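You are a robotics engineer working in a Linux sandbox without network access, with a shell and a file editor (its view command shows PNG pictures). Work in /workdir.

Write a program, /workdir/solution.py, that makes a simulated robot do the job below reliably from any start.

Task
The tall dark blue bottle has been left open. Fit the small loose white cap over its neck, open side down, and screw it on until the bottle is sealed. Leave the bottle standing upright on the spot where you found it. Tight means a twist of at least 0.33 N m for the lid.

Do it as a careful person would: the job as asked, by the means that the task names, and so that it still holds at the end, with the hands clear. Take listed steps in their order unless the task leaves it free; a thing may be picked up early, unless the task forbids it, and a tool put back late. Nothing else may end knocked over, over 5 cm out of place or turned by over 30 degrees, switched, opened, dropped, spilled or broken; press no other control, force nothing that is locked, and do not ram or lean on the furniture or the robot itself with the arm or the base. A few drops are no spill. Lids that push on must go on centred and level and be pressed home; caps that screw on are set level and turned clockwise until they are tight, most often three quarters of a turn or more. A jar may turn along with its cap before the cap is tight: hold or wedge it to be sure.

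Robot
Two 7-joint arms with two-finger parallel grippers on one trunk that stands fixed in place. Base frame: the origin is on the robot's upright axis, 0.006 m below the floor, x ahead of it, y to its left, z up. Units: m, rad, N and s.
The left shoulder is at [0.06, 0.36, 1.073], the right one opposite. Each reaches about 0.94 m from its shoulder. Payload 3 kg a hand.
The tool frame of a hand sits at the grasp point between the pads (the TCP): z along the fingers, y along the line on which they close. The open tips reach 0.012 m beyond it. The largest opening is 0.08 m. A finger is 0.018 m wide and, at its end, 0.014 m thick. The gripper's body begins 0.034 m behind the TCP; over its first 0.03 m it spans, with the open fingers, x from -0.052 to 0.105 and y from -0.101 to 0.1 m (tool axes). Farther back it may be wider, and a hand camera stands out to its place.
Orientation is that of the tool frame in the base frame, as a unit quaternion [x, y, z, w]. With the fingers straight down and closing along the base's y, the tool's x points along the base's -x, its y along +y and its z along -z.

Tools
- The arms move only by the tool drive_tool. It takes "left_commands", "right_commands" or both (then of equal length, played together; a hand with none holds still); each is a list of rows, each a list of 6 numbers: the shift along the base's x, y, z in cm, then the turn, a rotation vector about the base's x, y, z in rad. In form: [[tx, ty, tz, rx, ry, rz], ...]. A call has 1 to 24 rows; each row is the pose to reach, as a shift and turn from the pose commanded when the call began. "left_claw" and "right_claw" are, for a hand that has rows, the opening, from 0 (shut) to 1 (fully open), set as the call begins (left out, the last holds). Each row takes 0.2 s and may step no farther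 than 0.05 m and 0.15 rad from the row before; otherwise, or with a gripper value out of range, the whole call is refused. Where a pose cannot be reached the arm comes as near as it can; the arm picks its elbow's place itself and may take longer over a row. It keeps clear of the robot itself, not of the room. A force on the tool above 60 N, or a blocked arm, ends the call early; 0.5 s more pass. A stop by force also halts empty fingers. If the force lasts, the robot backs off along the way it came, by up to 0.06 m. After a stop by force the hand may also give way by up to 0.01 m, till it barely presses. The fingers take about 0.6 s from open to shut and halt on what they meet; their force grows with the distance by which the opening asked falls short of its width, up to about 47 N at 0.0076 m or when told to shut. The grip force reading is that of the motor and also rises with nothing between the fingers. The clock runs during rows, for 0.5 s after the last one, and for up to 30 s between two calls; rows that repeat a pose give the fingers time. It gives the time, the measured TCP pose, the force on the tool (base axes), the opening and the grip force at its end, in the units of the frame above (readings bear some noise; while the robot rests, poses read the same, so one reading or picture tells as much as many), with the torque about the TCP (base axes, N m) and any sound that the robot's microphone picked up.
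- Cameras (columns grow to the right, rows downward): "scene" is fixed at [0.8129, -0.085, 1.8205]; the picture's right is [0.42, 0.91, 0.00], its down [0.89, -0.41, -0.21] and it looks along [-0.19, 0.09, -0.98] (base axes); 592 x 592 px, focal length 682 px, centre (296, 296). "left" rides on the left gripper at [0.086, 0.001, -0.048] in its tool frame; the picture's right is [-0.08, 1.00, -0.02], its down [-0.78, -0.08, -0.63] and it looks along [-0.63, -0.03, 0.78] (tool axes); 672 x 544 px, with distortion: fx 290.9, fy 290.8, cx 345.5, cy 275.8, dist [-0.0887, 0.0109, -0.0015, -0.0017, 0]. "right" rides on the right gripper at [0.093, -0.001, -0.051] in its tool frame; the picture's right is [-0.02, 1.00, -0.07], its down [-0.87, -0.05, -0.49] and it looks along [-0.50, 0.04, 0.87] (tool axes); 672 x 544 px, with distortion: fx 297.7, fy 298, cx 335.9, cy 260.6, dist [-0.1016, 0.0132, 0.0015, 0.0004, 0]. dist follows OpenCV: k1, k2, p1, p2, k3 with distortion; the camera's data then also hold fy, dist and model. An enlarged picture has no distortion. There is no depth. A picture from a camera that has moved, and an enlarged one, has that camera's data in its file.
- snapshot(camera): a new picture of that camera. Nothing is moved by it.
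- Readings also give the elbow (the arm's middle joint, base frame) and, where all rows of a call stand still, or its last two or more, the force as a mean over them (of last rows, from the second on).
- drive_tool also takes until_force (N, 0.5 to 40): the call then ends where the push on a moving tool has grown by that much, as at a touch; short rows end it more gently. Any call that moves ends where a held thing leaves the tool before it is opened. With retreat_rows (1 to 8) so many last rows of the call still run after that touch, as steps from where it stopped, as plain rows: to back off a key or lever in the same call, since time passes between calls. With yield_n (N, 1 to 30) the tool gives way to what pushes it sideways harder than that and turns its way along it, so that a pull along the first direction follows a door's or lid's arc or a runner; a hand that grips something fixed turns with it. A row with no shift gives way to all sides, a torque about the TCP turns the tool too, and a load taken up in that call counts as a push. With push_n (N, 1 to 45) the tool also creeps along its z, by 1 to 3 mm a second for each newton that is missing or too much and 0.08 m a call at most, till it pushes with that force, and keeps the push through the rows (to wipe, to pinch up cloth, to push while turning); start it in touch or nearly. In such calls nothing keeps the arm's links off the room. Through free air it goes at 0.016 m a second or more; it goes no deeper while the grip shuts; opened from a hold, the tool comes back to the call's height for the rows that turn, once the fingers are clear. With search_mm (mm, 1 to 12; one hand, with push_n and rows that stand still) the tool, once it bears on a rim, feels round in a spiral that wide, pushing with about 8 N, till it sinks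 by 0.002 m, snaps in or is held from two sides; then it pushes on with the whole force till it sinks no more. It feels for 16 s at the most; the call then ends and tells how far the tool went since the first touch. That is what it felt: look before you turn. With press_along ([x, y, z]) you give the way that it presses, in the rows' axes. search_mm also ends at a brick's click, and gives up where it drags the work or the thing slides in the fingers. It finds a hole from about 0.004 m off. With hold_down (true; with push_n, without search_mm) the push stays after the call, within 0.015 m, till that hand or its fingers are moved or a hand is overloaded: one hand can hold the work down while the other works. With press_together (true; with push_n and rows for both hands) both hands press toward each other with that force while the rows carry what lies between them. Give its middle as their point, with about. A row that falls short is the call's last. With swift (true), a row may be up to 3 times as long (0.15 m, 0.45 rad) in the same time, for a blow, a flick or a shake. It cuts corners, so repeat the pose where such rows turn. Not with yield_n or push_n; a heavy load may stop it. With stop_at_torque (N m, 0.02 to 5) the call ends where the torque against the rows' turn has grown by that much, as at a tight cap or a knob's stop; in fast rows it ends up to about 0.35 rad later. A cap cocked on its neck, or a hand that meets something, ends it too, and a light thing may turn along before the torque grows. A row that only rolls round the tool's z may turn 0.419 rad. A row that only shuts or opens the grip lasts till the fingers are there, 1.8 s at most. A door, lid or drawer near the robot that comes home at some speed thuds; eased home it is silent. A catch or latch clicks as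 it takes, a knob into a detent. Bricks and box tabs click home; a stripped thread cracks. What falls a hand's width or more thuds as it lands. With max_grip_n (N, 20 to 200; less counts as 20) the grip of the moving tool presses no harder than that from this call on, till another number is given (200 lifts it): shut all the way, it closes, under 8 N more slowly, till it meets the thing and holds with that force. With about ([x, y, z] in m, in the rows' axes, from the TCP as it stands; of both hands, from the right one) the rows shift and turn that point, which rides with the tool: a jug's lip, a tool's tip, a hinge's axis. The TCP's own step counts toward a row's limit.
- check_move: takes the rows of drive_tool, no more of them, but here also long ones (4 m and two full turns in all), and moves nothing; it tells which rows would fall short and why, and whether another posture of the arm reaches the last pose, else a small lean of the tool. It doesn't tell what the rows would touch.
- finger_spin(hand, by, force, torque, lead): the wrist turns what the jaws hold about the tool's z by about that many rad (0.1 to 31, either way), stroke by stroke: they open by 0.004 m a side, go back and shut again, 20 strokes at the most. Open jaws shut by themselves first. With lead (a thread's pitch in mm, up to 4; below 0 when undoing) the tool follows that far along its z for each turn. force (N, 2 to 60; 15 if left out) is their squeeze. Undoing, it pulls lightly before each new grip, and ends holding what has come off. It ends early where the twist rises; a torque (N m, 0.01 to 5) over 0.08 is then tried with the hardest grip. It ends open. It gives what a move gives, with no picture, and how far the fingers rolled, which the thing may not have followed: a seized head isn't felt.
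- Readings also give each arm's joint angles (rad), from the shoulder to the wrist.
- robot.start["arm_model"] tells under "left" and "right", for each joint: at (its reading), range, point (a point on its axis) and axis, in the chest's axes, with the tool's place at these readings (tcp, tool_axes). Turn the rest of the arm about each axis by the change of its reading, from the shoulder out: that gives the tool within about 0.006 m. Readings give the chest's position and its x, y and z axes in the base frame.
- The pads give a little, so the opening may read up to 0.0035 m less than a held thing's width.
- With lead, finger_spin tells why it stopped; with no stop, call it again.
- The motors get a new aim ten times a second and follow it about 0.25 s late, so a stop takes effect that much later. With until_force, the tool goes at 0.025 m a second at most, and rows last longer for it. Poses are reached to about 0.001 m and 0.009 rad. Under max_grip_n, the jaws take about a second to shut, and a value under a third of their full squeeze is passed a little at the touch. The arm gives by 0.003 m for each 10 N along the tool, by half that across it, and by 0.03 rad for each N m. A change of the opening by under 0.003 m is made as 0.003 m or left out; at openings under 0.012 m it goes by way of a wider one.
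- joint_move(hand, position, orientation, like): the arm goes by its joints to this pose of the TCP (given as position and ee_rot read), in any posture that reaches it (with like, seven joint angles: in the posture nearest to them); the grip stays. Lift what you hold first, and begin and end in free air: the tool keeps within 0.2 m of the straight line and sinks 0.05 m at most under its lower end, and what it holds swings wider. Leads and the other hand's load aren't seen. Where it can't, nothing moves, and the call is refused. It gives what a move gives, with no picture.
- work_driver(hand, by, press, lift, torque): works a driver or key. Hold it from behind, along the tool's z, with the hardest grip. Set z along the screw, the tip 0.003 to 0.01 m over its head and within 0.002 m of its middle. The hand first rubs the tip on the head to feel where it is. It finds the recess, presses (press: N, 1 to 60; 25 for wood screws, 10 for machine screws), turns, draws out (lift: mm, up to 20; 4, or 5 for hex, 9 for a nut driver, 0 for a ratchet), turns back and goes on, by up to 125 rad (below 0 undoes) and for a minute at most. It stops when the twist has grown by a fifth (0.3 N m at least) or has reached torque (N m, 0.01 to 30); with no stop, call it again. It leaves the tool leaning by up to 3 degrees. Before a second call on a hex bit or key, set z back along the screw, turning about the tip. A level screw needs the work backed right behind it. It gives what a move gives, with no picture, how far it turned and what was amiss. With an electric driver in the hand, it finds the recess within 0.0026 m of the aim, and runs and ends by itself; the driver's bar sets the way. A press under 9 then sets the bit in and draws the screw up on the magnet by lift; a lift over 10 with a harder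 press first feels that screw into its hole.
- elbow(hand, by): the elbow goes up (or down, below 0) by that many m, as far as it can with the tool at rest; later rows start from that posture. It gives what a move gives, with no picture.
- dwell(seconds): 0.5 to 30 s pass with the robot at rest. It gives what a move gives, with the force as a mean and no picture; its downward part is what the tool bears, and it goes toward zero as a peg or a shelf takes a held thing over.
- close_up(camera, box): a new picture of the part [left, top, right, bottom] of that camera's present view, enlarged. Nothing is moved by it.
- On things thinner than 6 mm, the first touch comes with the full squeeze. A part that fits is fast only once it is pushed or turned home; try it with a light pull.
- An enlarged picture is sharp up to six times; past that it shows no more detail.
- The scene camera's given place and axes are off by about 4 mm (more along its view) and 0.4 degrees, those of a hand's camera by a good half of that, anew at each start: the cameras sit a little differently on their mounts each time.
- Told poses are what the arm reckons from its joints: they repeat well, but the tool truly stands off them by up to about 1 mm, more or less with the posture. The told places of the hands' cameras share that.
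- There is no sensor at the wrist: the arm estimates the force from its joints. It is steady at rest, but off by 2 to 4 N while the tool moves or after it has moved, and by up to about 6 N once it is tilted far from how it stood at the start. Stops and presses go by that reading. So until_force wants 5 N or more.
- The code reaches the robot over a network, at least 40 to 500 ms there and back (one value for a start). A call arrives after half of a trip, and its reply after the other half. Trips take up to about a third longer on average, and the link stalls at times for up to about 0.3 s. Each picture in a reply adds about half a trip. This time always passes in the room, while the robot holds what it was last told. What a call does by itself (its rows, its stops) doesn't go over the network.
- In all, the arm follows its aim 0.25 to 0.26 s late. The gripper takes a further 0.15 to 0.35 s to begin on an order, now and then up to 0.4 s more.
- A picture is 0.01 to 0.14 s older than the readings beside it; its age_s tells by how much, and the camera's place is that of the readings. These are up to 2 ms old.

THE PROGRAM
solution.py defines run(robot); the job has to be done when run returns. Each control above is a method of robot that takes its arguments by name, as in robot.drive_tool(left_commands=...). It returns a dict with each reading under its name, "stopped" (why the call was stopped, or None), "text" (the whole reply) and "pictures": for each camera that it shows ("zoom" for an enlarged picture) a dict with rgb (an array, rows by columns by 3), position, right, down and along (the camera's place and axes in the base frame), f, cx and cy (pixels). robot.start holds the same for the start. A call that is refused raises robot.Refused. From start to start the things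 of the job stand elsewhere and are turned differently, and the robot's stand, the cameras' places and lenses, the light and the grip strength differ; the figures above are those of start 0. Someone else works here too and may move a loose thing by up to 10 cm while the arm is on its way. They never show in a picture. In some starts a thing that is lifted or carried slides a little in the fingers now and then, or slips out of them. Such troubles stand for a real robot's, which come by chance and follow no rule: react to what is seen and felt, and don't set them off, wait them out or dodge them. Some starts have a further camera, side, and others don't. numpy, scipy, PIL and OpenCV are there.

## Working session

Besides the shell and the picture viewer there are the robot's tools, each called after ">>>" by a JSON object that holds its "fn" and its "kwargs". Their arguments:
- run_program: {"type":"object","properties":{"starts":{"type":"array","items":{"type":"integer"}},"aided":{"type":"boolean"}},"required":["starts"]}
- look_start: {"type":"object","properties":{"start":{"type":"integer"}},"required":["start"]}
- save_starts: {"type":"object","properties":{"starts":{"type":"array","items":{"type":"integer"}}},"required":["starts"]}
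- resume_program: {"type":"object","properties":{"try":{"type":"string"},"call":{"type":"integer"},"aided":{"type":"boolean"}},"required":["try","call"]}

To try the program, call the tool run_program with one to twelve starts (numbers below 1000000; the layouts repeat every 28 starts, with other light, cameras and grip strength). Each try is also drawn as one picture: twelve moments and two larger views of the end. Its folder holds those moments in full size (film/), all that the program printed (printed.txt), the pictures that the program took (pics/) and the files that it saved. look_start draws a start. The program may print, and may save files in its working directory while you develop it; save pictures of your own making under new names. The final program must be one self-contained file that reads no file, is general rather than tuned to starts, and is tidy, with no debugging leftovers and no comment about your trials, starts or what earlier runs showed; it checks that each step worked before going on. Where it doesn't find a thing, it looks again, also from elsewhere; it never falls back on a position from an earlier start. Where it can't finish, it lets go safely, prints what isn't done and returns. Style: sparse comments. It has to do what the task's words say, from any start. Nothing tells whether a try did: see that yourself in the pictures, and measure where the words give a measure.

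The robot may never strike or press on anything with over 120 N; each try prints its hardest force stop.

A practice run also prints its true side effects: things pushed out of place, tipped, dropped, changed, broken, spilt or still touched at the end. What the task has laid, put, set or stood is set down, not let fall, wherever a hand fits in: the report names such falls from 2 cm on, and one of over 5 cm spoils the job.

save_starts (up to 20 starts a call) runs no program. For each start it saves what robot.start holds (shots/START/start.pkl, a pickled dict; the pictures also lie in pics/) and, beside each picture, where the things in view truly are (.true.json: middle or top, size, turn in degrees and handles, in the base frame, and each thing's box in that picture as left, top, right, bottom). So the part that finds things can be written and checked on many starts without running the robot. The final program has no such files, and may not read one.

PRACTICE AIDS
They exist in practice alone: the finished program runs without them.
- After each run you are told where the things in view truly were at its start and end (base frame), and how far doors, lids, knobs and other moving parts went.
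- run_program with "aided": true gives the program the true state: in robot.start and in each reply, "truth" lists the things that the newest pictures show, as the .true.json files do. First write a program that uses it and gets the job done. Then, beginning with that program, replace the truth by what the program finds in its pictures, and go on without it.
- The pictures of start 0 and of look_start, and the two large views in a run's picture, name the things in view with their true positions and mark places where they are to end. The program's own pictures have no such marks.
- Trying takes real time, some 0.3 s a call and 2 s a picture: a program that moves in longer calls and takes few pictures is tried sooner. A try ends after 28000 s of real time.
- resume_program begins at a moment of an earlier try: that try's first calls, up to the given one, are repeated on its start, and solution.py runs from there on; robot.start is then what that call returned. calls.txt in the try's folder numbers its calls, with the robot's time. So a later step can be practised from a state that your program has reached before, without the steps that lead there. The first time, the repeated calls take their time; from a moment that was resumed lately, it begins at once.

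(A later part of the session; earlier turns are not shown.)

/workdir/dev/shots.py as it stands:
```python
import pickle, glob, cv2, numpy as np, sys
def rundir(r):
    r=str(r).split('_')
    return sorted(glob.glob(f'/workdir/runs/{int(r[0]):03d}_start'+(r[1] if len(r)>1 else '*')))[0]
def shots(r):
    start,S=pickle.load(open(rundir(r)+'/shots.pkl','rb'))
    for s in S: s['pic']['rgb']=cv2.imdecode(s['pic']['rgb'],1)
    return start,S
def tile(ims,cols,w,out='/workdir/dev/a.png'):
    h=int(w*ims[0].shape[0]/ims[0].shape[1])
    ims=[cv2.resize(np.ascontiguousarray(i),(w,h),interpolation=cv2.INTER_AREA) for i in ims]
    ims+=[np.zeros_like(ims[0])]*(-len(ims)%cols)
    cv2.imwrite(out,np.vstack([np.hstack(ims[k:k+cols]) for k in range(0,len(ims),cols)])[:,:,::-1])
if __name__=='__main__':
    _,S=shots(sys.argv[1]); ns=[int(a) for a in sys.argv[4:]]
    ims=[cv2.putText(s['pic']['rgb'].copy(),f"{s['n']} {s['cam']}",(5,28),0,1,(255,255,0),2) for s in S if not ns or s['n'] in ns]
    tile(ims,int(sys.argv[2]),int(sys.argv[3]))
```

View /workdir/dev/a.png

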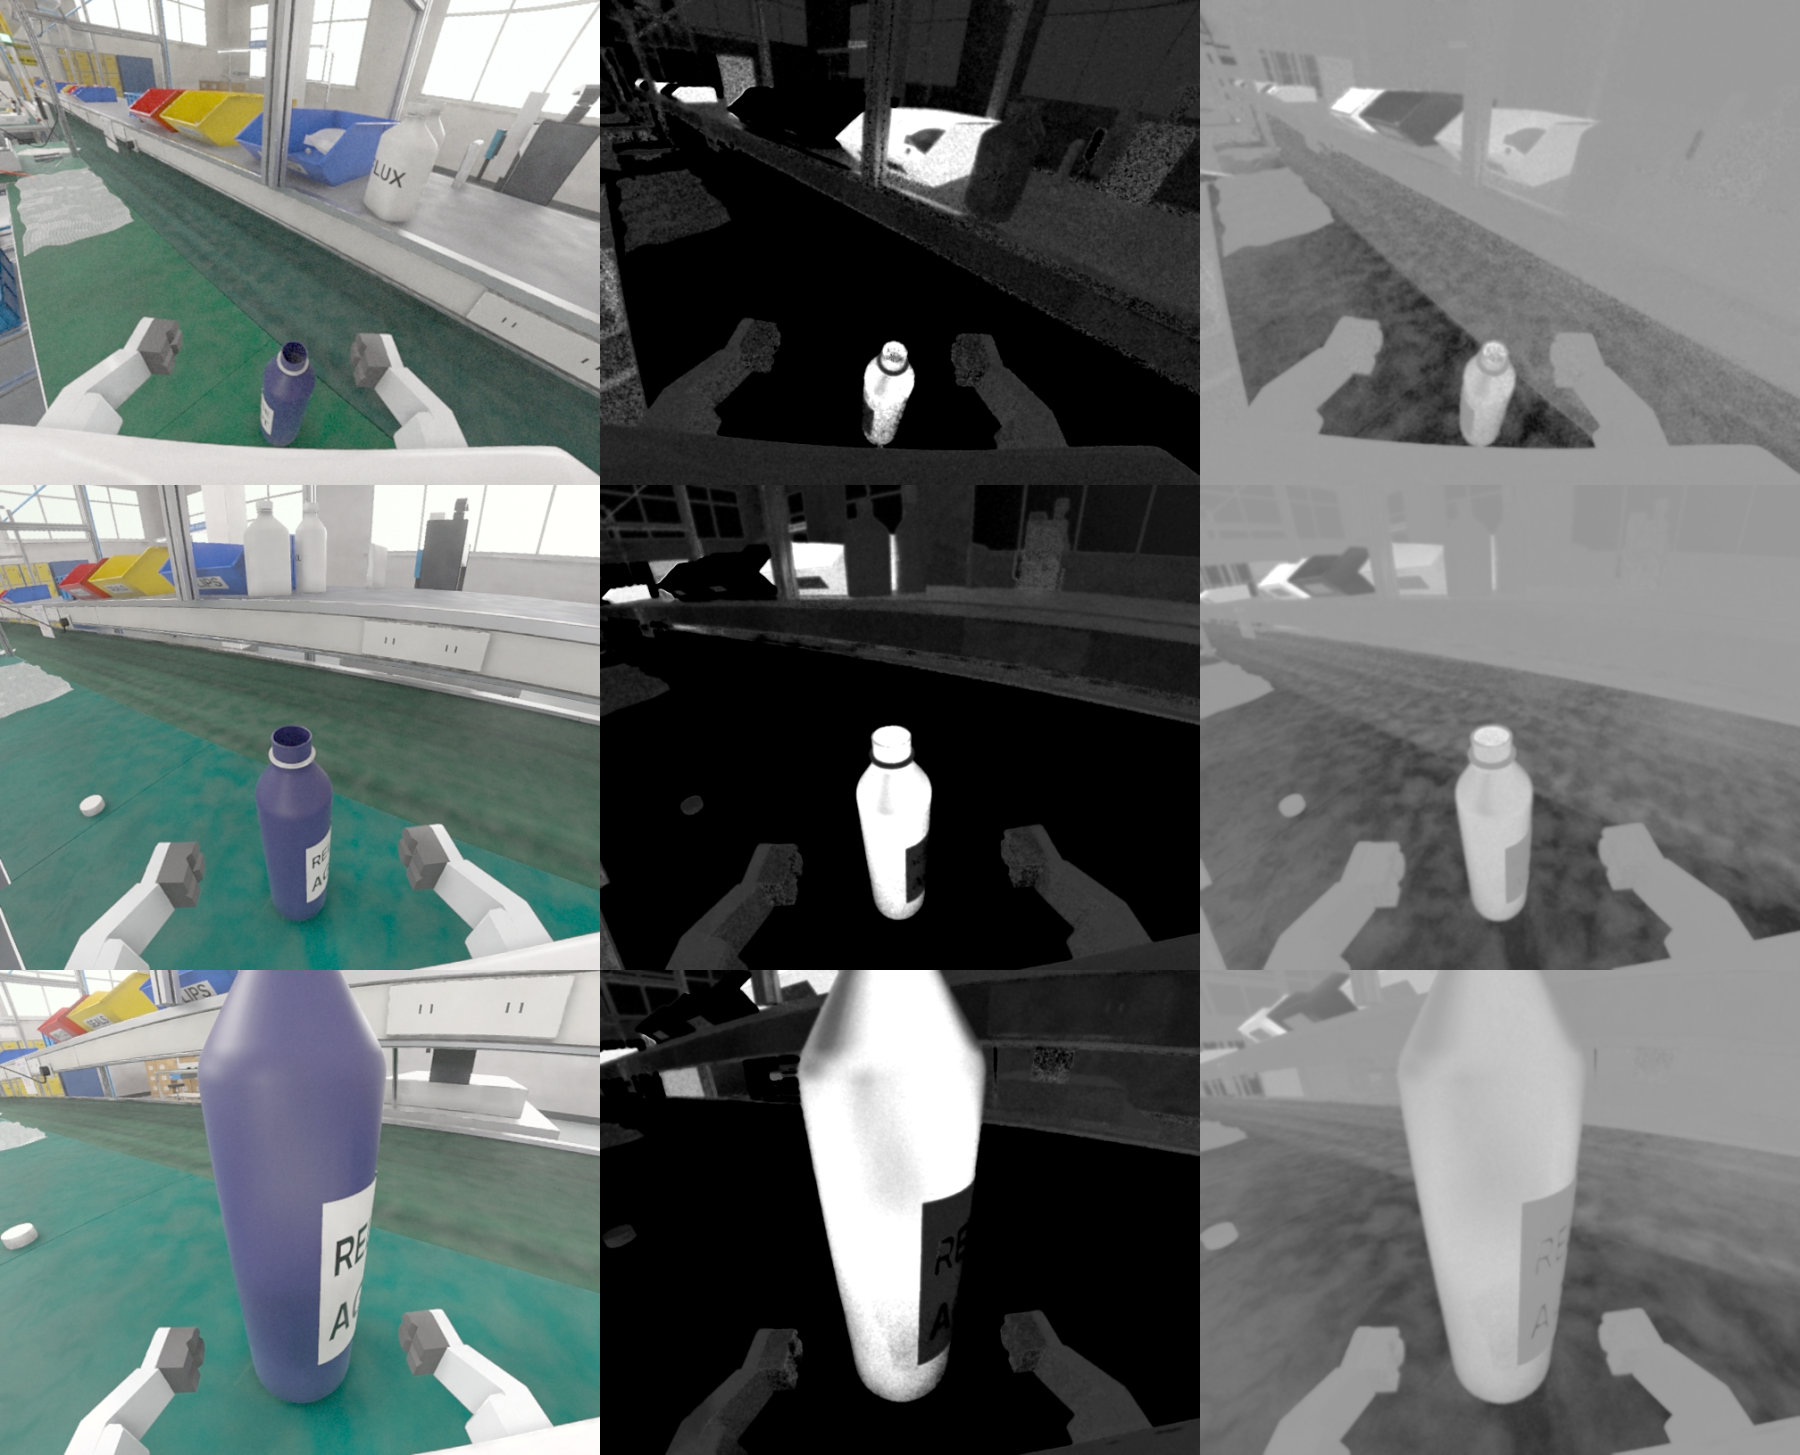

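```bash
cd /workdir && grep -l finger_spin dev/*.py runs/*/*.txt 2>/dev/null; grep -n "finger_spin" -A3 runs/*/printed.txt runs/*/log.txt 2>/dev/null | cut -c1-600 | head -30; sed -n '/^held cap/,$p' runs/010_start7/log.txt | cut -c1-230 | head -120
```

```text
dev/x2.py
runs/006_start4/calls.txt
runs/006_start4/printed.txt
runs/007_start4/calls.txt
runs/006_start4/printed.txt:20:  #20 t=104.6 finger_spin {'by': 3.0, 'force': 20, 'lead': 3, 'torque': 0.45} R [0.6582,0.1049,0.998] F[-0.1,0.7,-0.2] T[-0.02,0.11,-0.17] o=0.0558 g=0.0 q=[0.6,0.77,0.1,1.12,-0.08,1.26,0.92] ['fingers rolled: 1.745', 'strokes: 3', 'stopped: the twist at the wrist rose to the torque asked for']
runs/006_start4/printed.txt-21-  #21 snap right [([0.661, 0.105, 0.873], 33.0, 1)]
runs/006_start4/printed.txt-22-  #22 close_up 2.34 times; it has an f, cx and cy of its own
runs/006_start4/printed.txt:23:  #23 t=119.4 finger_spin {'by': 3.0, 'force': 20, 'lead': 3, 'torque': 0.45} R [0.6581,0.1053,0.998] F[-0.2,0.1,0.2] T[-0.09,0.05,-0.15] o=0.0558 g=0.0 q=[0.61,0.77,0.08,1.11,-0.07,1.27,1.02] ['fingers rolled: 0.035', 'strokes: 2', 'stopped: the twist at the wrist rose to the torque asked for']
runs/006_start4/printed.txt-24-  #24 snap right [([0.661, 0.105, 0.873], 33.0, 1)]
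runs/006_start4/printed.txt-25-  #25 close_up 2.34 times; it has an f, cx and cy of its own
runs/006_start4/printed.txt:26:  #26 t=135.1 finger_spin {'by': 3.0, 'force': 20, 'lead': 3, 'torque': 0.45} R [0.6579,0.1065,0.9985] F[1.1,1.2,1.1] T[-0.01,0.22,-0.12] o=0.057 g=0.1 q=[0.64,0.77,0.04,1.1,-0.04,1.27,1.26] ['fingers rolled: 0.122', 'strokes: 2', 'stopped: the twist at the wrist rose to the torque asked for']
runs/006_start4/printed.txt-27-  #27 snap right [([0.661, 0.104, 0.873], 33.0, 1)]
runs/006_start4/printed.txt-28-  #28 close_up 2.37 times; it has an f, cx and cy of its own
runs/006_start4/printed.txt-29-cpu 0.9
held cap [-1.1425 -0.1537  7.8438] [ 0.3782 -0.8561] 0.86
mouth [ 0.7202  0.0298  0.9911  0.     -0.      1.    ] 0.9333333333333333
miss [ -0.8989  -1.131  -35.3366] False
  #33 t=66.1 drive_tool  R [0.7188, 0.029, 1.0122] F[1.3, 1.0, 2.4] T[-0.49, 0.29, -0.18] o=0.0371 g=17.6 q=[0.4,0.8,0.2,1.0,-0.1,1.3,0.1] ['head pan, tilt: [0.117, 0.545]']
  #34 snap right [([0.72, 0.032, 0.868], 86.0, 0)]
held cap [-1.5296 -0.0903  7.721 ] [ 0.6095 -1.411 ] 0.88
mouth [ 0.72    0.0301  0.9912  0.     -0.      1.    ] 0.95
miss [-0.382   0.3405 -5.5893] False
  #35 t=67.8 drive_tool  R [0.7183, 0.0294, 1.0117] F[1.6, 0.8, 1.3] T[-0.48, 0.33, -0.17] o=0.0371 g=17.9 q=[0.4,0.9,0.2,0.9,-0.1,1.4,0.1] ['head pan, tilt: [0.117, 0.545]']
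  #36 snap right [([0.72, 0.032, 0.868], 86.0, 0)]
held cap [-1.1767 -0.078   7.5856] [-0.1614  1.441 ] 0.84
mouth [ 0.72    0.0301  0.991  -0.     -0.      1.    ] 0.9
miss [ 1.0926  0.2894 -5.3382] False
  #37 t=69.4 drive_tool  R [0.7193, 0.0295, 1.0117] F[0.1, 2.0, 1.2] T[-0.54, 0.02, -0.12] o=0.0371 g=17.7 q=[0.4,0.8,0.2,1.0,-0.1,1.3,0.1] ['head pan, tilt: [0.117, 0.545]']
  #38 snap right [([0.72, 0.032, 0.868], 86.0, 0)]
held cap [-1.2803  0.035   7.6226] [ 0.1385 -0.6733] 0.86
mouth [ 0.7201  0.03    0.9913 -0.     -0.      1.    ] 0.9333333333333333
miss [-0.371  -0.2076 -4.993 ] False
  #39 t=71.1 drive_tool  R [0.7193, 0.0296, 1.0117] F[0.4, 1.9, 1.3] T[-0.53, 0.05, -0.12] o=0.0371 g=18.0 q=[0.4,0.8,0.2,1.0,-0.1,1.3,0.1] ['head pan, tilt: [0.117, 0.545]']
  #40 t=75.1 drive_tool {'until_force': 6} R [0.7192, 0.0294, 0.9966] F[2.6, 0.1, 3.2] T[0.02, 0.48, -0.05] o=0.0371 g=18.0 q=[0.4,0.8,0.2,1.0,-0.1,1.3,0.1] ['head pan, tilt: [0.117, 0.545]', "stopped in row 17 (right hand): the f
sunk 0.010106968196862964
  #41 snap right [([0.72, 0.031, 0.868], 86.0, 0)]
  #42 t=77.7 drive_tool {'max_grip_n': 200, 'right_claw': 0.7} R [0.7192, 0.0295, 0.9966] F[1.0, 0.7, 1.6] T[-0.27, 0.19, -0.11] o=0.0561 g=0.1 q=[0.4,0.8,0.2,1.0,-0.2,1.3,0.1] ['head pan, tilt: [0.117, 0.545]']
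  #43 t=80.3 drive_tool  R [0.7195, 0.0297, 0.9961] F[1.0, 2.7, 1.5] T[-0.17, 0.01, 0.09] o=0.0561 g=0.0 q=[0.3,0.8,0.3,1.0,-0.3,1.3,-0.9] ['head pan, tilt: [0.117, 0.545]']
  #44 snap right [([0.72, 0.031, 0.868], 86.0, 0)]
  #45 t=84.0 drive_tool {'max_grip_n': 20, 'right_claw': 0.0} R [0.7198, 0.0294, 0.9964] F[2.5, 2.1, 1.5] T[-0.14, 0.06, 0.17] o=0.0369 g=18.1 q=[0.3,0.8,0.3,1.0,-0.3,1.3,-0.9] ['head pan, tilt: [0.117, 0.545]']
  #46 t=85.8 drive_tool {'push_n': 5} R [0.7205, 0.0296, 0.9959] F[-0.1, 0.3, 5.1] T[-0.04, -0.07, 0.06] o=0.0369 g=17.6 q=[0.4,0.8,0.3,1.0,-0.2,1.3,-0.4] ['head pan, tilt: [0.117, 0.545]']
turned 0.5 [-0.03  0.11] [0.7205 0.0296 0.9959]
  #47 t=87.4 drive_tool {'push_n': 5} R [0.7198, 0.0298, 0.9954] F[1.0, 1.1, 6.3] T[-0.23, 0.18, 0.05] o=0.0369 g=17.6 q=[0.4,0.8,0.2,1.0,-0.1,1.3,0.1] ['head pan, tilt: [0.117, 0.545]']
turned 1.0 [-0.04  0.04] [0.7198 0.0298 0.9954]
  #48 t=89.1 drive_tool {'push_n': 5} R [0.7199, 0.0305, 0.9953] F[-0.6, 0.7, 5.4] T[-0.39, 0.03, -0.03] o=0.0369 g=18.0 q=[0.5,0.8,0.1,1.0,-0.1,1.3,0.5] ['head pan, tilt: [0.117, 0.545]']
turned 1.5 [-0.12  0.18] [0.7199 0.0305 0.9953]
  #49 t=90.8 drive_tool {'push_n': 5} R [0.7201, 0.0306, 0.995] F[0.1, 2.6, 4.6] T[-0.26, -0.21, -0.07] o=0.0369 g=17.8 q=[0.5,0.8,0.0,1.0,-0.0,1.3,1.0] ['head pan, tilt: [0.117, 0.545]']
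turned 2.0 [-0.16  0.1 ] [0.7201 0.0306 0.995 ]
  #50 t=93.0 drive_tool {'max_grip_n': 200, 'right_claw': 0.7} R [0.7194, 0.0298, 0.9925] F[1.0, 2.0, -0.3] T[-0.24, 0.12, -0.17] o=0.0559 g=0.1 q=[0.5,0.8,0.0,1.0,-0.0,1.3,1.0] ['head pan, tilt: [0.117, 0.545]']
  #51 t=97.0 drive_tool  R [0.7204, 0.0302, 0.9945] F[1.7, 2.9, 0.4] T[-0.58, 0.07, -0.06] o=0.0559 g=0.2 q=[0.3,0.8,0.3,1.0,-0.2,1.3,-0.9] ['head pan, tilt: [0.117, 0.545]']
  #52 snap right [([0.72, 0.032, 0.868], 86.0, 0)]
  #53 t=100.8 drive_tool {'max_grip_n': 20, 'right_claw': 0.0} R [0.7206, 0.0301, 0.9955] F[1.4, 1.7, -0.1] T[-0.44, 0.02, -0.06] o=0.037 g=17.9 q=[0.3,0.8,0.3,1.0,-0.2,1.3,-0.9] ['head pan, tilt: [0.117, 0.545]']
  #54 t=102.4 drive_tool {'push_n': 5} R [0.7204, 0.0303, 0.9952] F[0.8, 2.6, 3.8] T[-0.23, 0.41, 0.18] o=0.037 g=17.9 q=[0.4,0.8,0.2,1.0,-0.2,1.3,-0.4] ['head pan, tilt: [0.117, 0.545]']
turned 2.5 [0.24 0.  ] [0.7204 0.0303 0.9952]
  #55 t=104.1 drive_tool {'push_n': 5} R [0.7204, 0.0305, 0.9947] F[1.7, 2.0, 4.3] T[-0.06, 0.4, -0.11] o=0.037 g=18.1 q=[0.4,0.8,0.2,1.0,-0.1,1.3,0.0] ['head pan, tilt: [0.117, 0.545]']
turned 3.0 [-0.05 -0.08] [0.7204 0.0305 0.9947]
  #56 t=105.8 drive_tool {'push_n': 5} R [0.7206, 0.031, 0.9944] F[-0.9, 0.7, 5.8] T[0.02, 0.09, -0.09] o=0.037 g=17.7 q=[0.5,0.8,0.1,1.0,-0.1,1.3,0.5] ['head pan, tilt: [0.117, 0.545]']
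turned 3.5 [-0.03 -0.08] [0.7206 0.031  0.9944]
  #57 t=107.4 drive_tool {'push_n': 5} R [0.7206, 0.0304, 0.9941] F[1.6, 3.9, 4.2] T[-0.03, 0.18, -0.03] o=0.037 g=17.6 q=[0.5,0.8,0.0,1.1,-0.0,1.3,1.0] ['head pan, tilt: [0.117, 0.545]']
turned 4.0 [ 0.03 -0.07] [0.7206 0.0304 0.9941]
  #58 t=110.1 drive_tool {'max_grip_n': 200, 'right_claw': 0.7} R [0.7206, 0.0305, 0.9941] F[1.9, 2.3, 0.6] T[-0.22, 0.16, -0.05] o=0.056 g=0.1 q=[0.5,0.8,0.0,1.1,-0.0,1.3,1.0] ['head pan, tilt: [0.117, 0.545]']
  #59 t=114.1 drive_tool  R [0.7198, 0.0295, 0.991] F[1.6, 1.7, 0.1] T[-0.11, 0.17, -0.06] o=0.056 g=0.0 q=[0.3,0.8,0.3,1.1,-0.2,1.3,-0.9] ['head pan, tilt: [0.117, 0.545]']
  #60 snap right [([0.72, 0.032, 0.868], 86.0, 0)]
  #61 t=117.6 drive_tool {'max_grip_n': 20, 'right_claw': 0.0} R [0.72, 0.0295, 0.9911] F[2.0, 1.5, 0.0] T[-0.11, 0.17, -0.08] o=0.0371 g=17.7 q=[0.3,0.8,0.3,1.1,-0.2,1.3,-0.9] ['head pan, tilt: [0.117, 0.545]']
  #62 t=119.3 drive_tool {'push_n': 5} R [0.7202, 0.0296, 0.9908] F[0.1, 3.0, 6.2] T[-0.56, 0.07, 0.23] o=0.0371 g=17.3 q=[0.4,0.8,0.2,1.1,-0.2,1.3,-0.4] ['head pan, tilt: [0.117, 0.545]']
turned 4.5 [0.29 0.13] [0.7202 0.0296 0.9908]
  #63 t=121.0 drive_tool {'push_n': 5} R [0.7199, 0.0303, 0.9906] F[1.8, 2.3, 5.2] T[-0.24, 0.08, 0.53] o=0.0369 g=16.9 q=[0.4,0.8,0.2,1.1,-0.1,1.3,0.0] ['head pan, tilt: [0.117, 0.545]']
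turned 5.0 [0.59 0.77] [0.7199 0.0303 0.9906]
  #64 t=123.6 drive_tool {'max_grip_n': 200, 'right_claw': 0.7} R [0.7201, 0.0303, 0.9906] F[0.8, 3.4, 1.9] T[-0.38, 0.05, 0.06] o=0.0559 g=0.1 q=[0.4,0.8,0.2,1.1,-0.1,1.3,0.0] ['head pan, tilt: [0.117, 0.545]']
  #65 t=125.1 drive_tool  R [0.7205, 0.0296, 0.9884] F[1.6, 1.5, -0.7] T[-0.3, 0.3, -0.06] o=0.0559 g=0.2 q=[0.4,0.8,0.2,1.0,-0.2,1.3,-0.2] ['head pan, tilt: [0.117, 0.545]']
  #66 snap right [([0.72, 0.032, 0.868], 87.0, 0)]
  #67 t=127.6 drive_tool {'max_grip_n': 200, 'right_claw': 0.0} R [0.7203, 0.0298, 0.9884] F[1.2, 1.1, -0.7] T[-0.25, 0.34, -0.06] o=0.0375 g=61.1 q=[0.4,0.8,0.2,1.0,-0.2,1.3,-0.2] ['head pan, tilt: [0.117, 0.545]']
  #68 t=129.0 drive_tool  R [0.7202, 0.0293, 0.9884] F[2.0, 2.0, -0.8] T[-0.3, 0.32, 0.13] o=0.0375 g=60.7 q=[0.4,0.8,0.2,1.0,-0.2,1.3,-0.2] ['head pan, tilt: [0.117, 0.545]']
tighten 0 [0.19 0.16]
  #69 t=130.5 drive_tool  R [0.7202, 0.0295, 0.9884] F[2.0, 1.6, -0.8] T[-0.24, 0.34, 0.24] o=0.0375 g=60.9 q=[0.4,0.8,0.2,1.0,-0.2,1.3,-0.2] ['head pan, tilt: [0.117, 0.545]']
tighten 1 [0.3  0.33]
  #70 t=131.9 drive_tool  R [0.7202, 0.0296, 0.9884] F[2.0, 0.4, 0.4] T[-0.19, 0.35, 0.5] o=0.0375 g=61.2 q=[0.4,0.8,0.2,1.0,-0.2,1.3,-0.2] ['head pan, tilt: [0.117, 0.545]']
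tighten 2 [0.56 0.59]
  #71 t=133.4 drive_tool  R [0.7202, 0.0296, 0.9884] F[0.9, 0.3, 0.5] T[-0.2, 0.3, 0.58] o=0.0375 g=61.4 q=[0.4,0.8,0.2,1.1,-0.2,1.3,-0.2] ['head pan, tilt: [0.117, 0.545]']
tighten 3 [0.64 0.67]
  #72 t=135.6 drive_tool {'max_grip_n': 200, 'right_claw': 0.7} R [0.7202, 0.0294, 0.9884] F[1.8, 1.5, -0.1] T[-0.16, 0.36, 0.0] o=0.0555 g=0.1 q=[0.4,0.8,0.2,1.0,-0.2,1.3,-0.2] ['head pan, tilt: [0.117, 0.545]']
  #73 snap right [([0.72, 0.032, 0.868], 87.0, 0)]
  #74 t=138.1 drive_tool {'max_grip_n': 200, 'right_claw': 1.0} R [0.7202, 0.0293, 0.9884] F[1.9, 1.5, 0.0] T[-0.17, 0.37, -0.01] o=0.0795 g=0.1 q=[0.4,0.8,0.2,1.0,-0.2,1.3,-0.2] ['head pan, tilt: [0.117, 0.545]']
  #75 t=140.0 drive_tool  R [0.7201, 0.029, 1.0131] F[0.1, 1.5, -1.1] T[-0.11, 0.18, -0.14] o=0.0795 g=0.1 q=[0.4,0.8,0.2,1.0,-0.2,1.3,-0.2] ['head pan, tilt: [0.117, 0.545]']
  #76 t=141.7 drive_tool  R [0.7199, 0.0294, 1.0628] F[0.0, 1.4, -0.4] T[-0.18, 0.07, 0.09] o=0.0795 g=0.1 q=[0.4,0.8,0.2,0.9,-0.2,1.5,-0.2] ['head pan, tilt: [0.117, 0.545]']
  #77 t=144.9 drive_tool  R [0.4554, -0.1269, 1.1635] F[1.4, 1.9, -0.6] T[-0.23, 0.08, -0.1] o=0.0795 g=0.2 q=[0.3,-0.3,0.2,2.2,0.1,1.3,-0.1] ['head pan, tilt: [0.117, 0.545]']
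  #78 t=146.6 drive_tool  L [0.7169, 0.0335, 0.8509] F[0.1, -1.4, -6.9] T[-0.1, -0.08, -0.35] o=0.068 g=61.2 q=[-0.5,1.2,1.0,1.8,2.4,0.7,-0.4] ['head pan, tilt: [0.117, 0.545]']
  #79 t=151.6 drive_tool  L [0.895, 0.0521, 0.8499] F[-0.4, -2.1, -5.5] T[0.02, 0.08, 0.01] o=0.068 g=61.2 q=[-0.1,1.4,0.8,0.9,2.1,0.4,0.1] ['head pan, tilt: [0.117, 0.545]']
  #80 t=154.1 drive_tool {'until_force': 6} L [0.8962, 0.0524, 0.8437] F[-0.2, -1.5, -1.1] T[-0.03, -0.06, -0.05] o=0.068 g=60.6 q=[-0.1,1.5,0.8,0.9,2.1,0.5,0.1] ['head pan, tilt: [0.117, 0.545]']
  #81 t=155.5 drive_tool  R [0.4733, -0.1581, 1.1631] F[1.2, 2.0, 1.4] T[-0.25, 0.23, -0.11] o=0.0795 g=0.0 q=[0.3,-0.3,0.2,2.2,0.1,1.3,-0.0] ['head pan, tilt: [0.117, 0.545]']
  #82 t=158.6 drive_tool {'max_grip_n': 200, 'left_claw': 1.0} L [0.8962, 0.0524, 0.8436] F[0.4, -1.2, 0.7] T[-0.07, 0.04, -0.11] o=0.08 g=0.1 q=[-0.1,1.5,0.8,0.9,2.1,0.5,0.1] ['head pan, tilt: [0.117, 0.545]']
  #83 t=161.9 drive_tool  L [0.8323, 0.1003, 0.8426] F[1.1, -2.0, -0.1] T[-0.02, 0.05, -0.1] o=0.08 g=0.1 q=[-0.4,1.3,0.9,1.4,2.2,0.6,-0.2] ['head pan, tilt: [0.117, 0.545]']
  #84 t=164.5 drive_tool  L [0.8159, 0.1126, 1.0627] F[1.1, -0.4, 0.8] T[-0.03, 0.16, -0.43] o=0.08 g=0.1 q=[-0.6,0.9,1.1,1.6,2.4,0.4,-0.1] ['head pan, tilt: [0.117, 0.545]']
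  #85 t=167.4 drive_tool  L [0.5849, 0.165, 1.1532] F[-0.3, -1.3, 0.6] T[0.02, 0.04, -0.11] o=0.08 g=0.1 q=[-1.6,0.7,2.0,2.4,2.7,0.5,-0.2] ['head pan, tilt: [0.117, 0.545]']
  #86 snap scene [([0.899, 0.051, 0.867], 93.0, 0)]
  #87 snap right [([0.899, 0.051, 0.867], 93.0, 0)]
  #88 snap left [([0.899, 0.051, 0.867], 93.0, 0)]
```

```bash
cd /workdir && cut -c1-330 runs/006_start4/printed.txt | tail -24; echo; cut -c1-300 runs/007_start4/printed.txt | head -30; ls runs/010_start7 runs/010_start7/film
```

```text
  #6 close_up 2.70 times; it has an f, cx and cy of its own
  #7 t=63.5 drive_tool {'until_force': 6} R [0.6591,0.104,1.0099] F[0.0,-0.4,5.9] T[0.06,-0.02,-0.13] o=0.0366 g=20.9 q=[0.48,0.78,0.29,1.08,-0.21,1.31,0.09] 
  #8 t=65.3 drive_tool {'until_force': 6} R [0.6594,0.1042,1.0099] F[-0.3,0.2,1.6] T[-0.08,-0.04,-0.13] o=0.0366 g=21.6 q=[0.48,0.79,0.29,1.08,-0.21,1.31,0.09] ["stopped in row 6 (right hand): the force on the tool changed by as much as was asked; the commanded pose now lies on the row's line, as far along as the tool got"]
  #9 snap right [([0.659, 0.105, 0.873], 33.0, 0)]
  #10 close_up 2.60 times; it has an f, cx and cy of its own
  #11 t=67.9 drive_tool {'push_n': 8} R [0.6595,0.1043,1.0099] F[0.0,-0.7,6.6] T[-0.06,0.05,-0.2] o=0.0366 g=21.4 q=[0.48,0.79,0.29,1.08,-0.21,1.31,0.08] 
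  #12 t=70.1 drive_tool {'push_n': 6} R [0.6605,0.1019,1.0008] F[-0.3,-5.1,4.1] T[0.08,-0.03,-0.61] o=0.0366 g=22.6 q=[0.38,0.82,0.46,1.1,-0.34,1.3,-1.04] 
  #13 t=71.8 drive_tool {'push_n': 6, 'stop_at_torque': 0.3} R [0.659,0.1023,1.0006] F[-2.4,-5.5,6.6] T[0.0,0.32,-0.01] o=0.0366 g=20.8 q=[0.43,0.8,0.37,1.1,-0.27,1.29,-0.49] 
  #14 t=73.4 drive_tool {'push_n': 6, 'stop_at_torque': 0.3} R [0.6575,0.1037,1.0002] F[-5.0,-4.5,5.7] T[0.33,0.17,-0.01] o=0.0366 g=21.7 q=[0.49,0.78,0.27,1.12,-0.19,1.27,0.08] 
  #15 t=75.0 drive_tool {'push_n': 6, 'stop_at_torque': 0.3} R [0.6571,0.1048,0.9999] F[-6.1,-0.9,6.8] T[0.33,0.13,-0.26] o=0.0366 g=21.4 q=[0.55,0.77,0.18,1.12,-0.12,1.26,0.65] 
  #16 t=76.9 drive_tool {'push_n': 6, 'stop_at_torque': 0.3} R [0.6577,0.1059,0.9995] F[0.0,-0.5,0.5] T[0.07,0.29,-0.11] o=0.0366 g=21.7 q=[0.6,0.76,0.1,1.12,-0.07,1.25,1.09] ['stopped in row 5 (right hand): the torque grew by the amount asked; the commanded pose is now the measured one']
  #17 t=78.5 drive_tool {'push_n': 6, 'stop_at_torque': 0.3} R [0.6579,0.1065,0.999] F[0.3,0.6,6.1] T[-0.12,0.39,-0.18] o=0.0366 g=21.9 q=[0.66,0.77,0.0,1.11,-0.0,1.26,1.66] 
  #18 snap right [([0.66, 0.103, 0.873], 33.0, 1)]
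  #19 close_up 2.41 times; it has an f, cx and cy of its own
  #20 t=104.6 finger_spin {'by': 3.0, 'force': 20, 'lead': 3, 'torque': 0.45} R [0.6582,0.1049,0.998] F[-0.1,0.7,-0.2] T[-0.02,0.11,-0.17] o=0.0558 g=0.0 q=[0.6,0.77,0.1,1.12,-0.08,1.26,0.92] ['fingers rolled: 1.745', 'strokes: 3', 'stopped: the twist at the wrist rose to the torque asked for']
  #21 snap right [([0.661, 0.105, 0.873], 33.0, 1)]
  #22 close_up 2.34 times; it has an f, cx and cy of its own
  #23 t=119.4 finger_spin {'by': 3.0, 'force': 20, 'lead': 3, 'torque': 0.45} R [0.6581,0.1053,0.998] F[-0.2,0.1,0.2] T[-0.09,0.05,-0.15] o=0.0558 g=0.0 q=[0.61,0.77,0.08,1.11,-0.07,1.27,1.02] ['fingers rolled: 0.035', 'strokes: 2', 'stopped: the twist at the wrist rose to the torque asked for']
  #24 snap right [([0.661, 0.105, 0.873], 33.0, 1)]
  #25 close_up 2.34 times; it has an f, cx and cy of its own
  #26 t=135.1 finger_spin {'by': 3.0, 'force': 20, 'lead': 3, 'torque': 0.45} R [0.6579,0.1065,0.9985] F[1.1,1.2,1.1] T[-0.01,0.22,-0.12] o=0.057 g=0.1 q=[0.64,0.77,0.04,1.1,-0.04,1.27,1.26] ['fingers rolled: 0.122', 'strokes: 2', 'stopped: the twist at the wrist rose to the torque asked for']
  #27 snap right [([0.661, 0.104, 0.873], 33.0, 1)]
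  #28 close_up 2.37 times; it has an f, cx and cy of its own
cpu 0.9

  #1 t=108.8 drive_tool  R [0.6587,0.1045,0.9982] F[0.7,0.9,-0.7] T[0.14,0.09,-0.22] o=0.0558 g=0.1 q=[0.4,0.81,0.42,1.1,-0.32,1.29,-1.1] 
  #2 snap right [([0.661, 0.105, 0.873], 33.0, 1)]
  #3 t=111.3 drive_tool {'max_grip_n': 200, 'right_claw': 0.0} R [0.6592,0.1043,0.9983] F[2.4,0.9,1.5] T[0.03,-0.03,-0.08] o=0.0363 g=60.0 q=[0.4,0.81,0.42,1.1,-0.32,1.29,-1.1] 
  #4 t=112.7 drive_tool  R [0.6588,0.1043,0.9983] F[2.1,-0.4,2.0] T[-0.19,-0.2,0.74] o=0.0363 g=60.1 q=[0.4,0.81,0.42,1.1,-0.31,1.29,-1.07] 
  #5 t=114.2 drive_tool  R [0.6591,0.105,0.9985] F[1.3,-1.3,-0.1] T[0.2,-0.16,1.16] o=0.0366 g=60.3 q=[0.41,0.81,0.41,1.1,-0.31,1.28,-1.02] 
  #6 t=115.6 drive_tool  R [0.6591,0.1046,0.9985] F[3.0,0.7,-1.2] T[0.05,-0.27,0.92] o=0.0366 g=60.2 q=[0.42,0.8,0.4,1.11,-0.3,1.28,-0.96] 
  #7 t=117.0 drive_tool  R [0.6588,0.1048,0.9987] F[2.8,-0.7,0.8] T[0.15,-0.28,1.25] o=0.0366 g=60.0 q=[0.42,0.8,0.39,1.1,-0.29,1.29,-0.91] 
  #8 t=118.4 drive_tool  R [0.6591,0.1049,0.9988] F[0.7,0.8,-0.1] T[0.21,-0.15,0.91] o=0.0366 g=60.1 q=[0.43,0.8,0.38,1.1,-0.28,1.29,-0.85] 
  #9 t=119.9 drive_tool  R [0.6591,0.1047,0.9987] F[1.9,1.4,-0.1] T[0.11,-0.1,0.93] o=0.0366 g=59.8 q=[0.44,0.8,0.37,1.1,-0.28,1.29,-0.79] 
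  #10 t=121.3 drive_tool  R [0.6588,0.1048,0.9987] F[1.5,1.8,0.5] T[0.17,-0.12,0.93] o=0.0363 g=59.1 q=[0.44,0.8,0.36,1.1,-0.27,1.28,-0.73] 
  #11 t=122.7 drive_tool  R [0.6589,0.1052,0.9988] F[2.7,1.2,1.1] T[0.14,-0.01,1.26] o=0.0363 g=58.9 q=[0.44,0.8,0.35,1.1,-0.26,1.28,-0.68] 
  #12 t=124.1 drive_tool  R [0.659,0.1052,0.9988] F[1.9,0.8,1.0] T[0.39,-0.15,1.38] o=0.0363 g=58.8 q=[0.45,0.8,0.34,1.1,-0.26,1.28,-0.63] 
  #13 t=125.5 drive_tool  R [0.6599,0.1043,0.999] F[3.5,0.8,0.0] T[0.04,-0.22,1.05] o=0.0363 g=59.0 q=[0.46,0.79,0.33,1.11,-0.25,1.28,-0.56] 
  #14 t=127.0 drive_tool  R [0.66,0.1043,0.9991] F[3.8,1.7,0.0] T[-0.29,-0.16,1.36] o=0.0363 g=59.3 q=[0.46,0.79,0.32,1.11,-0.24,1.28,-0.52] 
  #15 t=128.4 drive_tool  R [0.6593,0.1044,0.999] F[3.9,1.2,0.1] T[0.15,-0.28,1.04] o=0.0366 g=60.5 q=[0.46,0.79,0.32,1.11,-0.23,1.27,-0.46] 
  #16 t=129.8 drive_tool  R [0.6591,0.1043,0.9989] F[5.1,0.8,0.3] T[0.02,0.1,1.23] o=0.0366 g=59.6 q=[0.47,0.79,0.3,1.11,-0.23,1.28,-0.4] 
  #17 t=131.2 drive_tool  R [0.6596,0.1044,0.9988] F[2.2,1.6,2.4] T[0.13,-0.05,1.17] o=0.0366 g=59.5 q=[0.48,0.79,0.3,1.1,-0.22,1.28,-0.34] 
  #18 t=132.7 drive_tool  R [0.6597,0.1044,0.9988] F[2.1,0.2,0.8] T[0.22,-0.14,1.0] o=0.0363 g=60.0 q=[0.48,0.79,0.28,1.1,-0.21,1.28,-0.28] 
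  #19 t=134.1 drive_tool  R [0.6595,0.1039,0.9987] F[4.9,1.5,1.9] T[-0.13,0.03,0.78] o=0.0363 g=59.3 q=[0.49,0.79,0.28,1.1,-0.2,1.28,-0.22] 
  #20 t=135.5 drive_tool  R [0.6599,0.1037,0.9988] F[2.3,0.9,1.9] T[0.19,-0.08,1.0] o=0.0363 g=59.0 q=[0.49,0.79,0.27,1.1,-0.2,1.28,-0.17] 
  #21 t=136.9 drive_tool  R [0.6596,0.1036,0.9988] F[1.4,-1.0,0.9] T[0.14,0.02,1.23] o=0.0363 g=58.9 q=[0.5,0.79,0.26,1.1,-0.19,1.28,-0.12] 
  #22 t=138.4 drive_tool  R [0.6595,0.1042,0.9988] F[3.6,-1.5,0.8] T[0.08,-0.09,1.59] o=0.0363 g=59.5 q=[0.5,0.78,0.25,1.1,-0.18,1.27,-0.06] 
  #23 t=139.8 drive_tool  R [0.6594,0.1039,0.9988] F[4.2,-0.2,0.4] T[-0.14,0.34,1.44] o=0.0366 g=60.3 q=[0.51,0.78,0.24,1.11,-0.18,1.27,-0.01] 
  #24 t=141.2 drive_tool  R [0.6596,0.1039,0.9988] F[3.2,-1.3,0.5] T[0.11,0.12,1.09] o=0.0366 g=60.1 q=[0.52,0.78,0.23,1.1,-0.17,1.28,0.06] 
  #25 t=142.6 drive_tool  R [0.6595,0.1035,0.9988] F[2.8,-0.8,1.5] T[0.09,-0.11,0.77] o=0.0366 g=60.3 q=[0.52,0.78,0.22,1.1,-0.16,1.27,0.13] 
  #26 t=144.1 drive_tool  R [0.6592,0.1038,0.9988] F[2.6,-1.2,1.3] T[0.05,0.14,0.9] o=0.0363 g=59.7 q=[0.53,0.78,0.21,1.1,-0.15,1.27,0.18] 
  #27 t=145.5 drive_tool  R [0.6594,0.1043,0.9988] F[2.1,-1.9,1.4] T[0.46,0.02,1.15] o=0.0363 g=59.2 q=[0.53,0.78,0.2,1.1,-0.14,1.28,0.23] 
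  #28 t=146.9 drive_tool  R [0.6592,0.1041,0.9988] F[2.6,-2.2,1.4] T[0.25,0.13,1.5] o=0.0363 g=59.3 q=[0.54,0.78,0.19,1.1,-0.14,1.28,0.28] 
  #29 t=148.3 drive_tool  R [0.6592,0.1043,0.9988] F[3.4,-1.9,0.7] T[0.38,0.09,1.31] o=0.0363 g=59.2 q=[0.55,0.78,0.18,1.11,-0.13,1.27,0.34] 
  #30 t=149.7 drive_tool  R [0.6589,0.104,0.9988] F[3.8,-1.1,-0.1] T[0.38,0.15,1.34] o=0.0363 g=60.1 q=[0.55,0.77,0.18,1.11,-0.13,1.27,0.4] 
runs/010_start7:
calls.txt
film
film.png
log.txt
pics
printed.txt
shots.pkl
solution.py

runs/010_start7/film:
00_0s.png
01_12s.png
02_33s.png
03_44s.png
04_55s.png
05_71s.png
06_84s.png
07_102s.png
08_118s.png
09_132s.png
10_162s.png
11_168s.png
```

```bash
cd /workdir && python3 dev/shots.py 10_7 3 600 38 41 44 52 66 73
```

```text
(no output)
```

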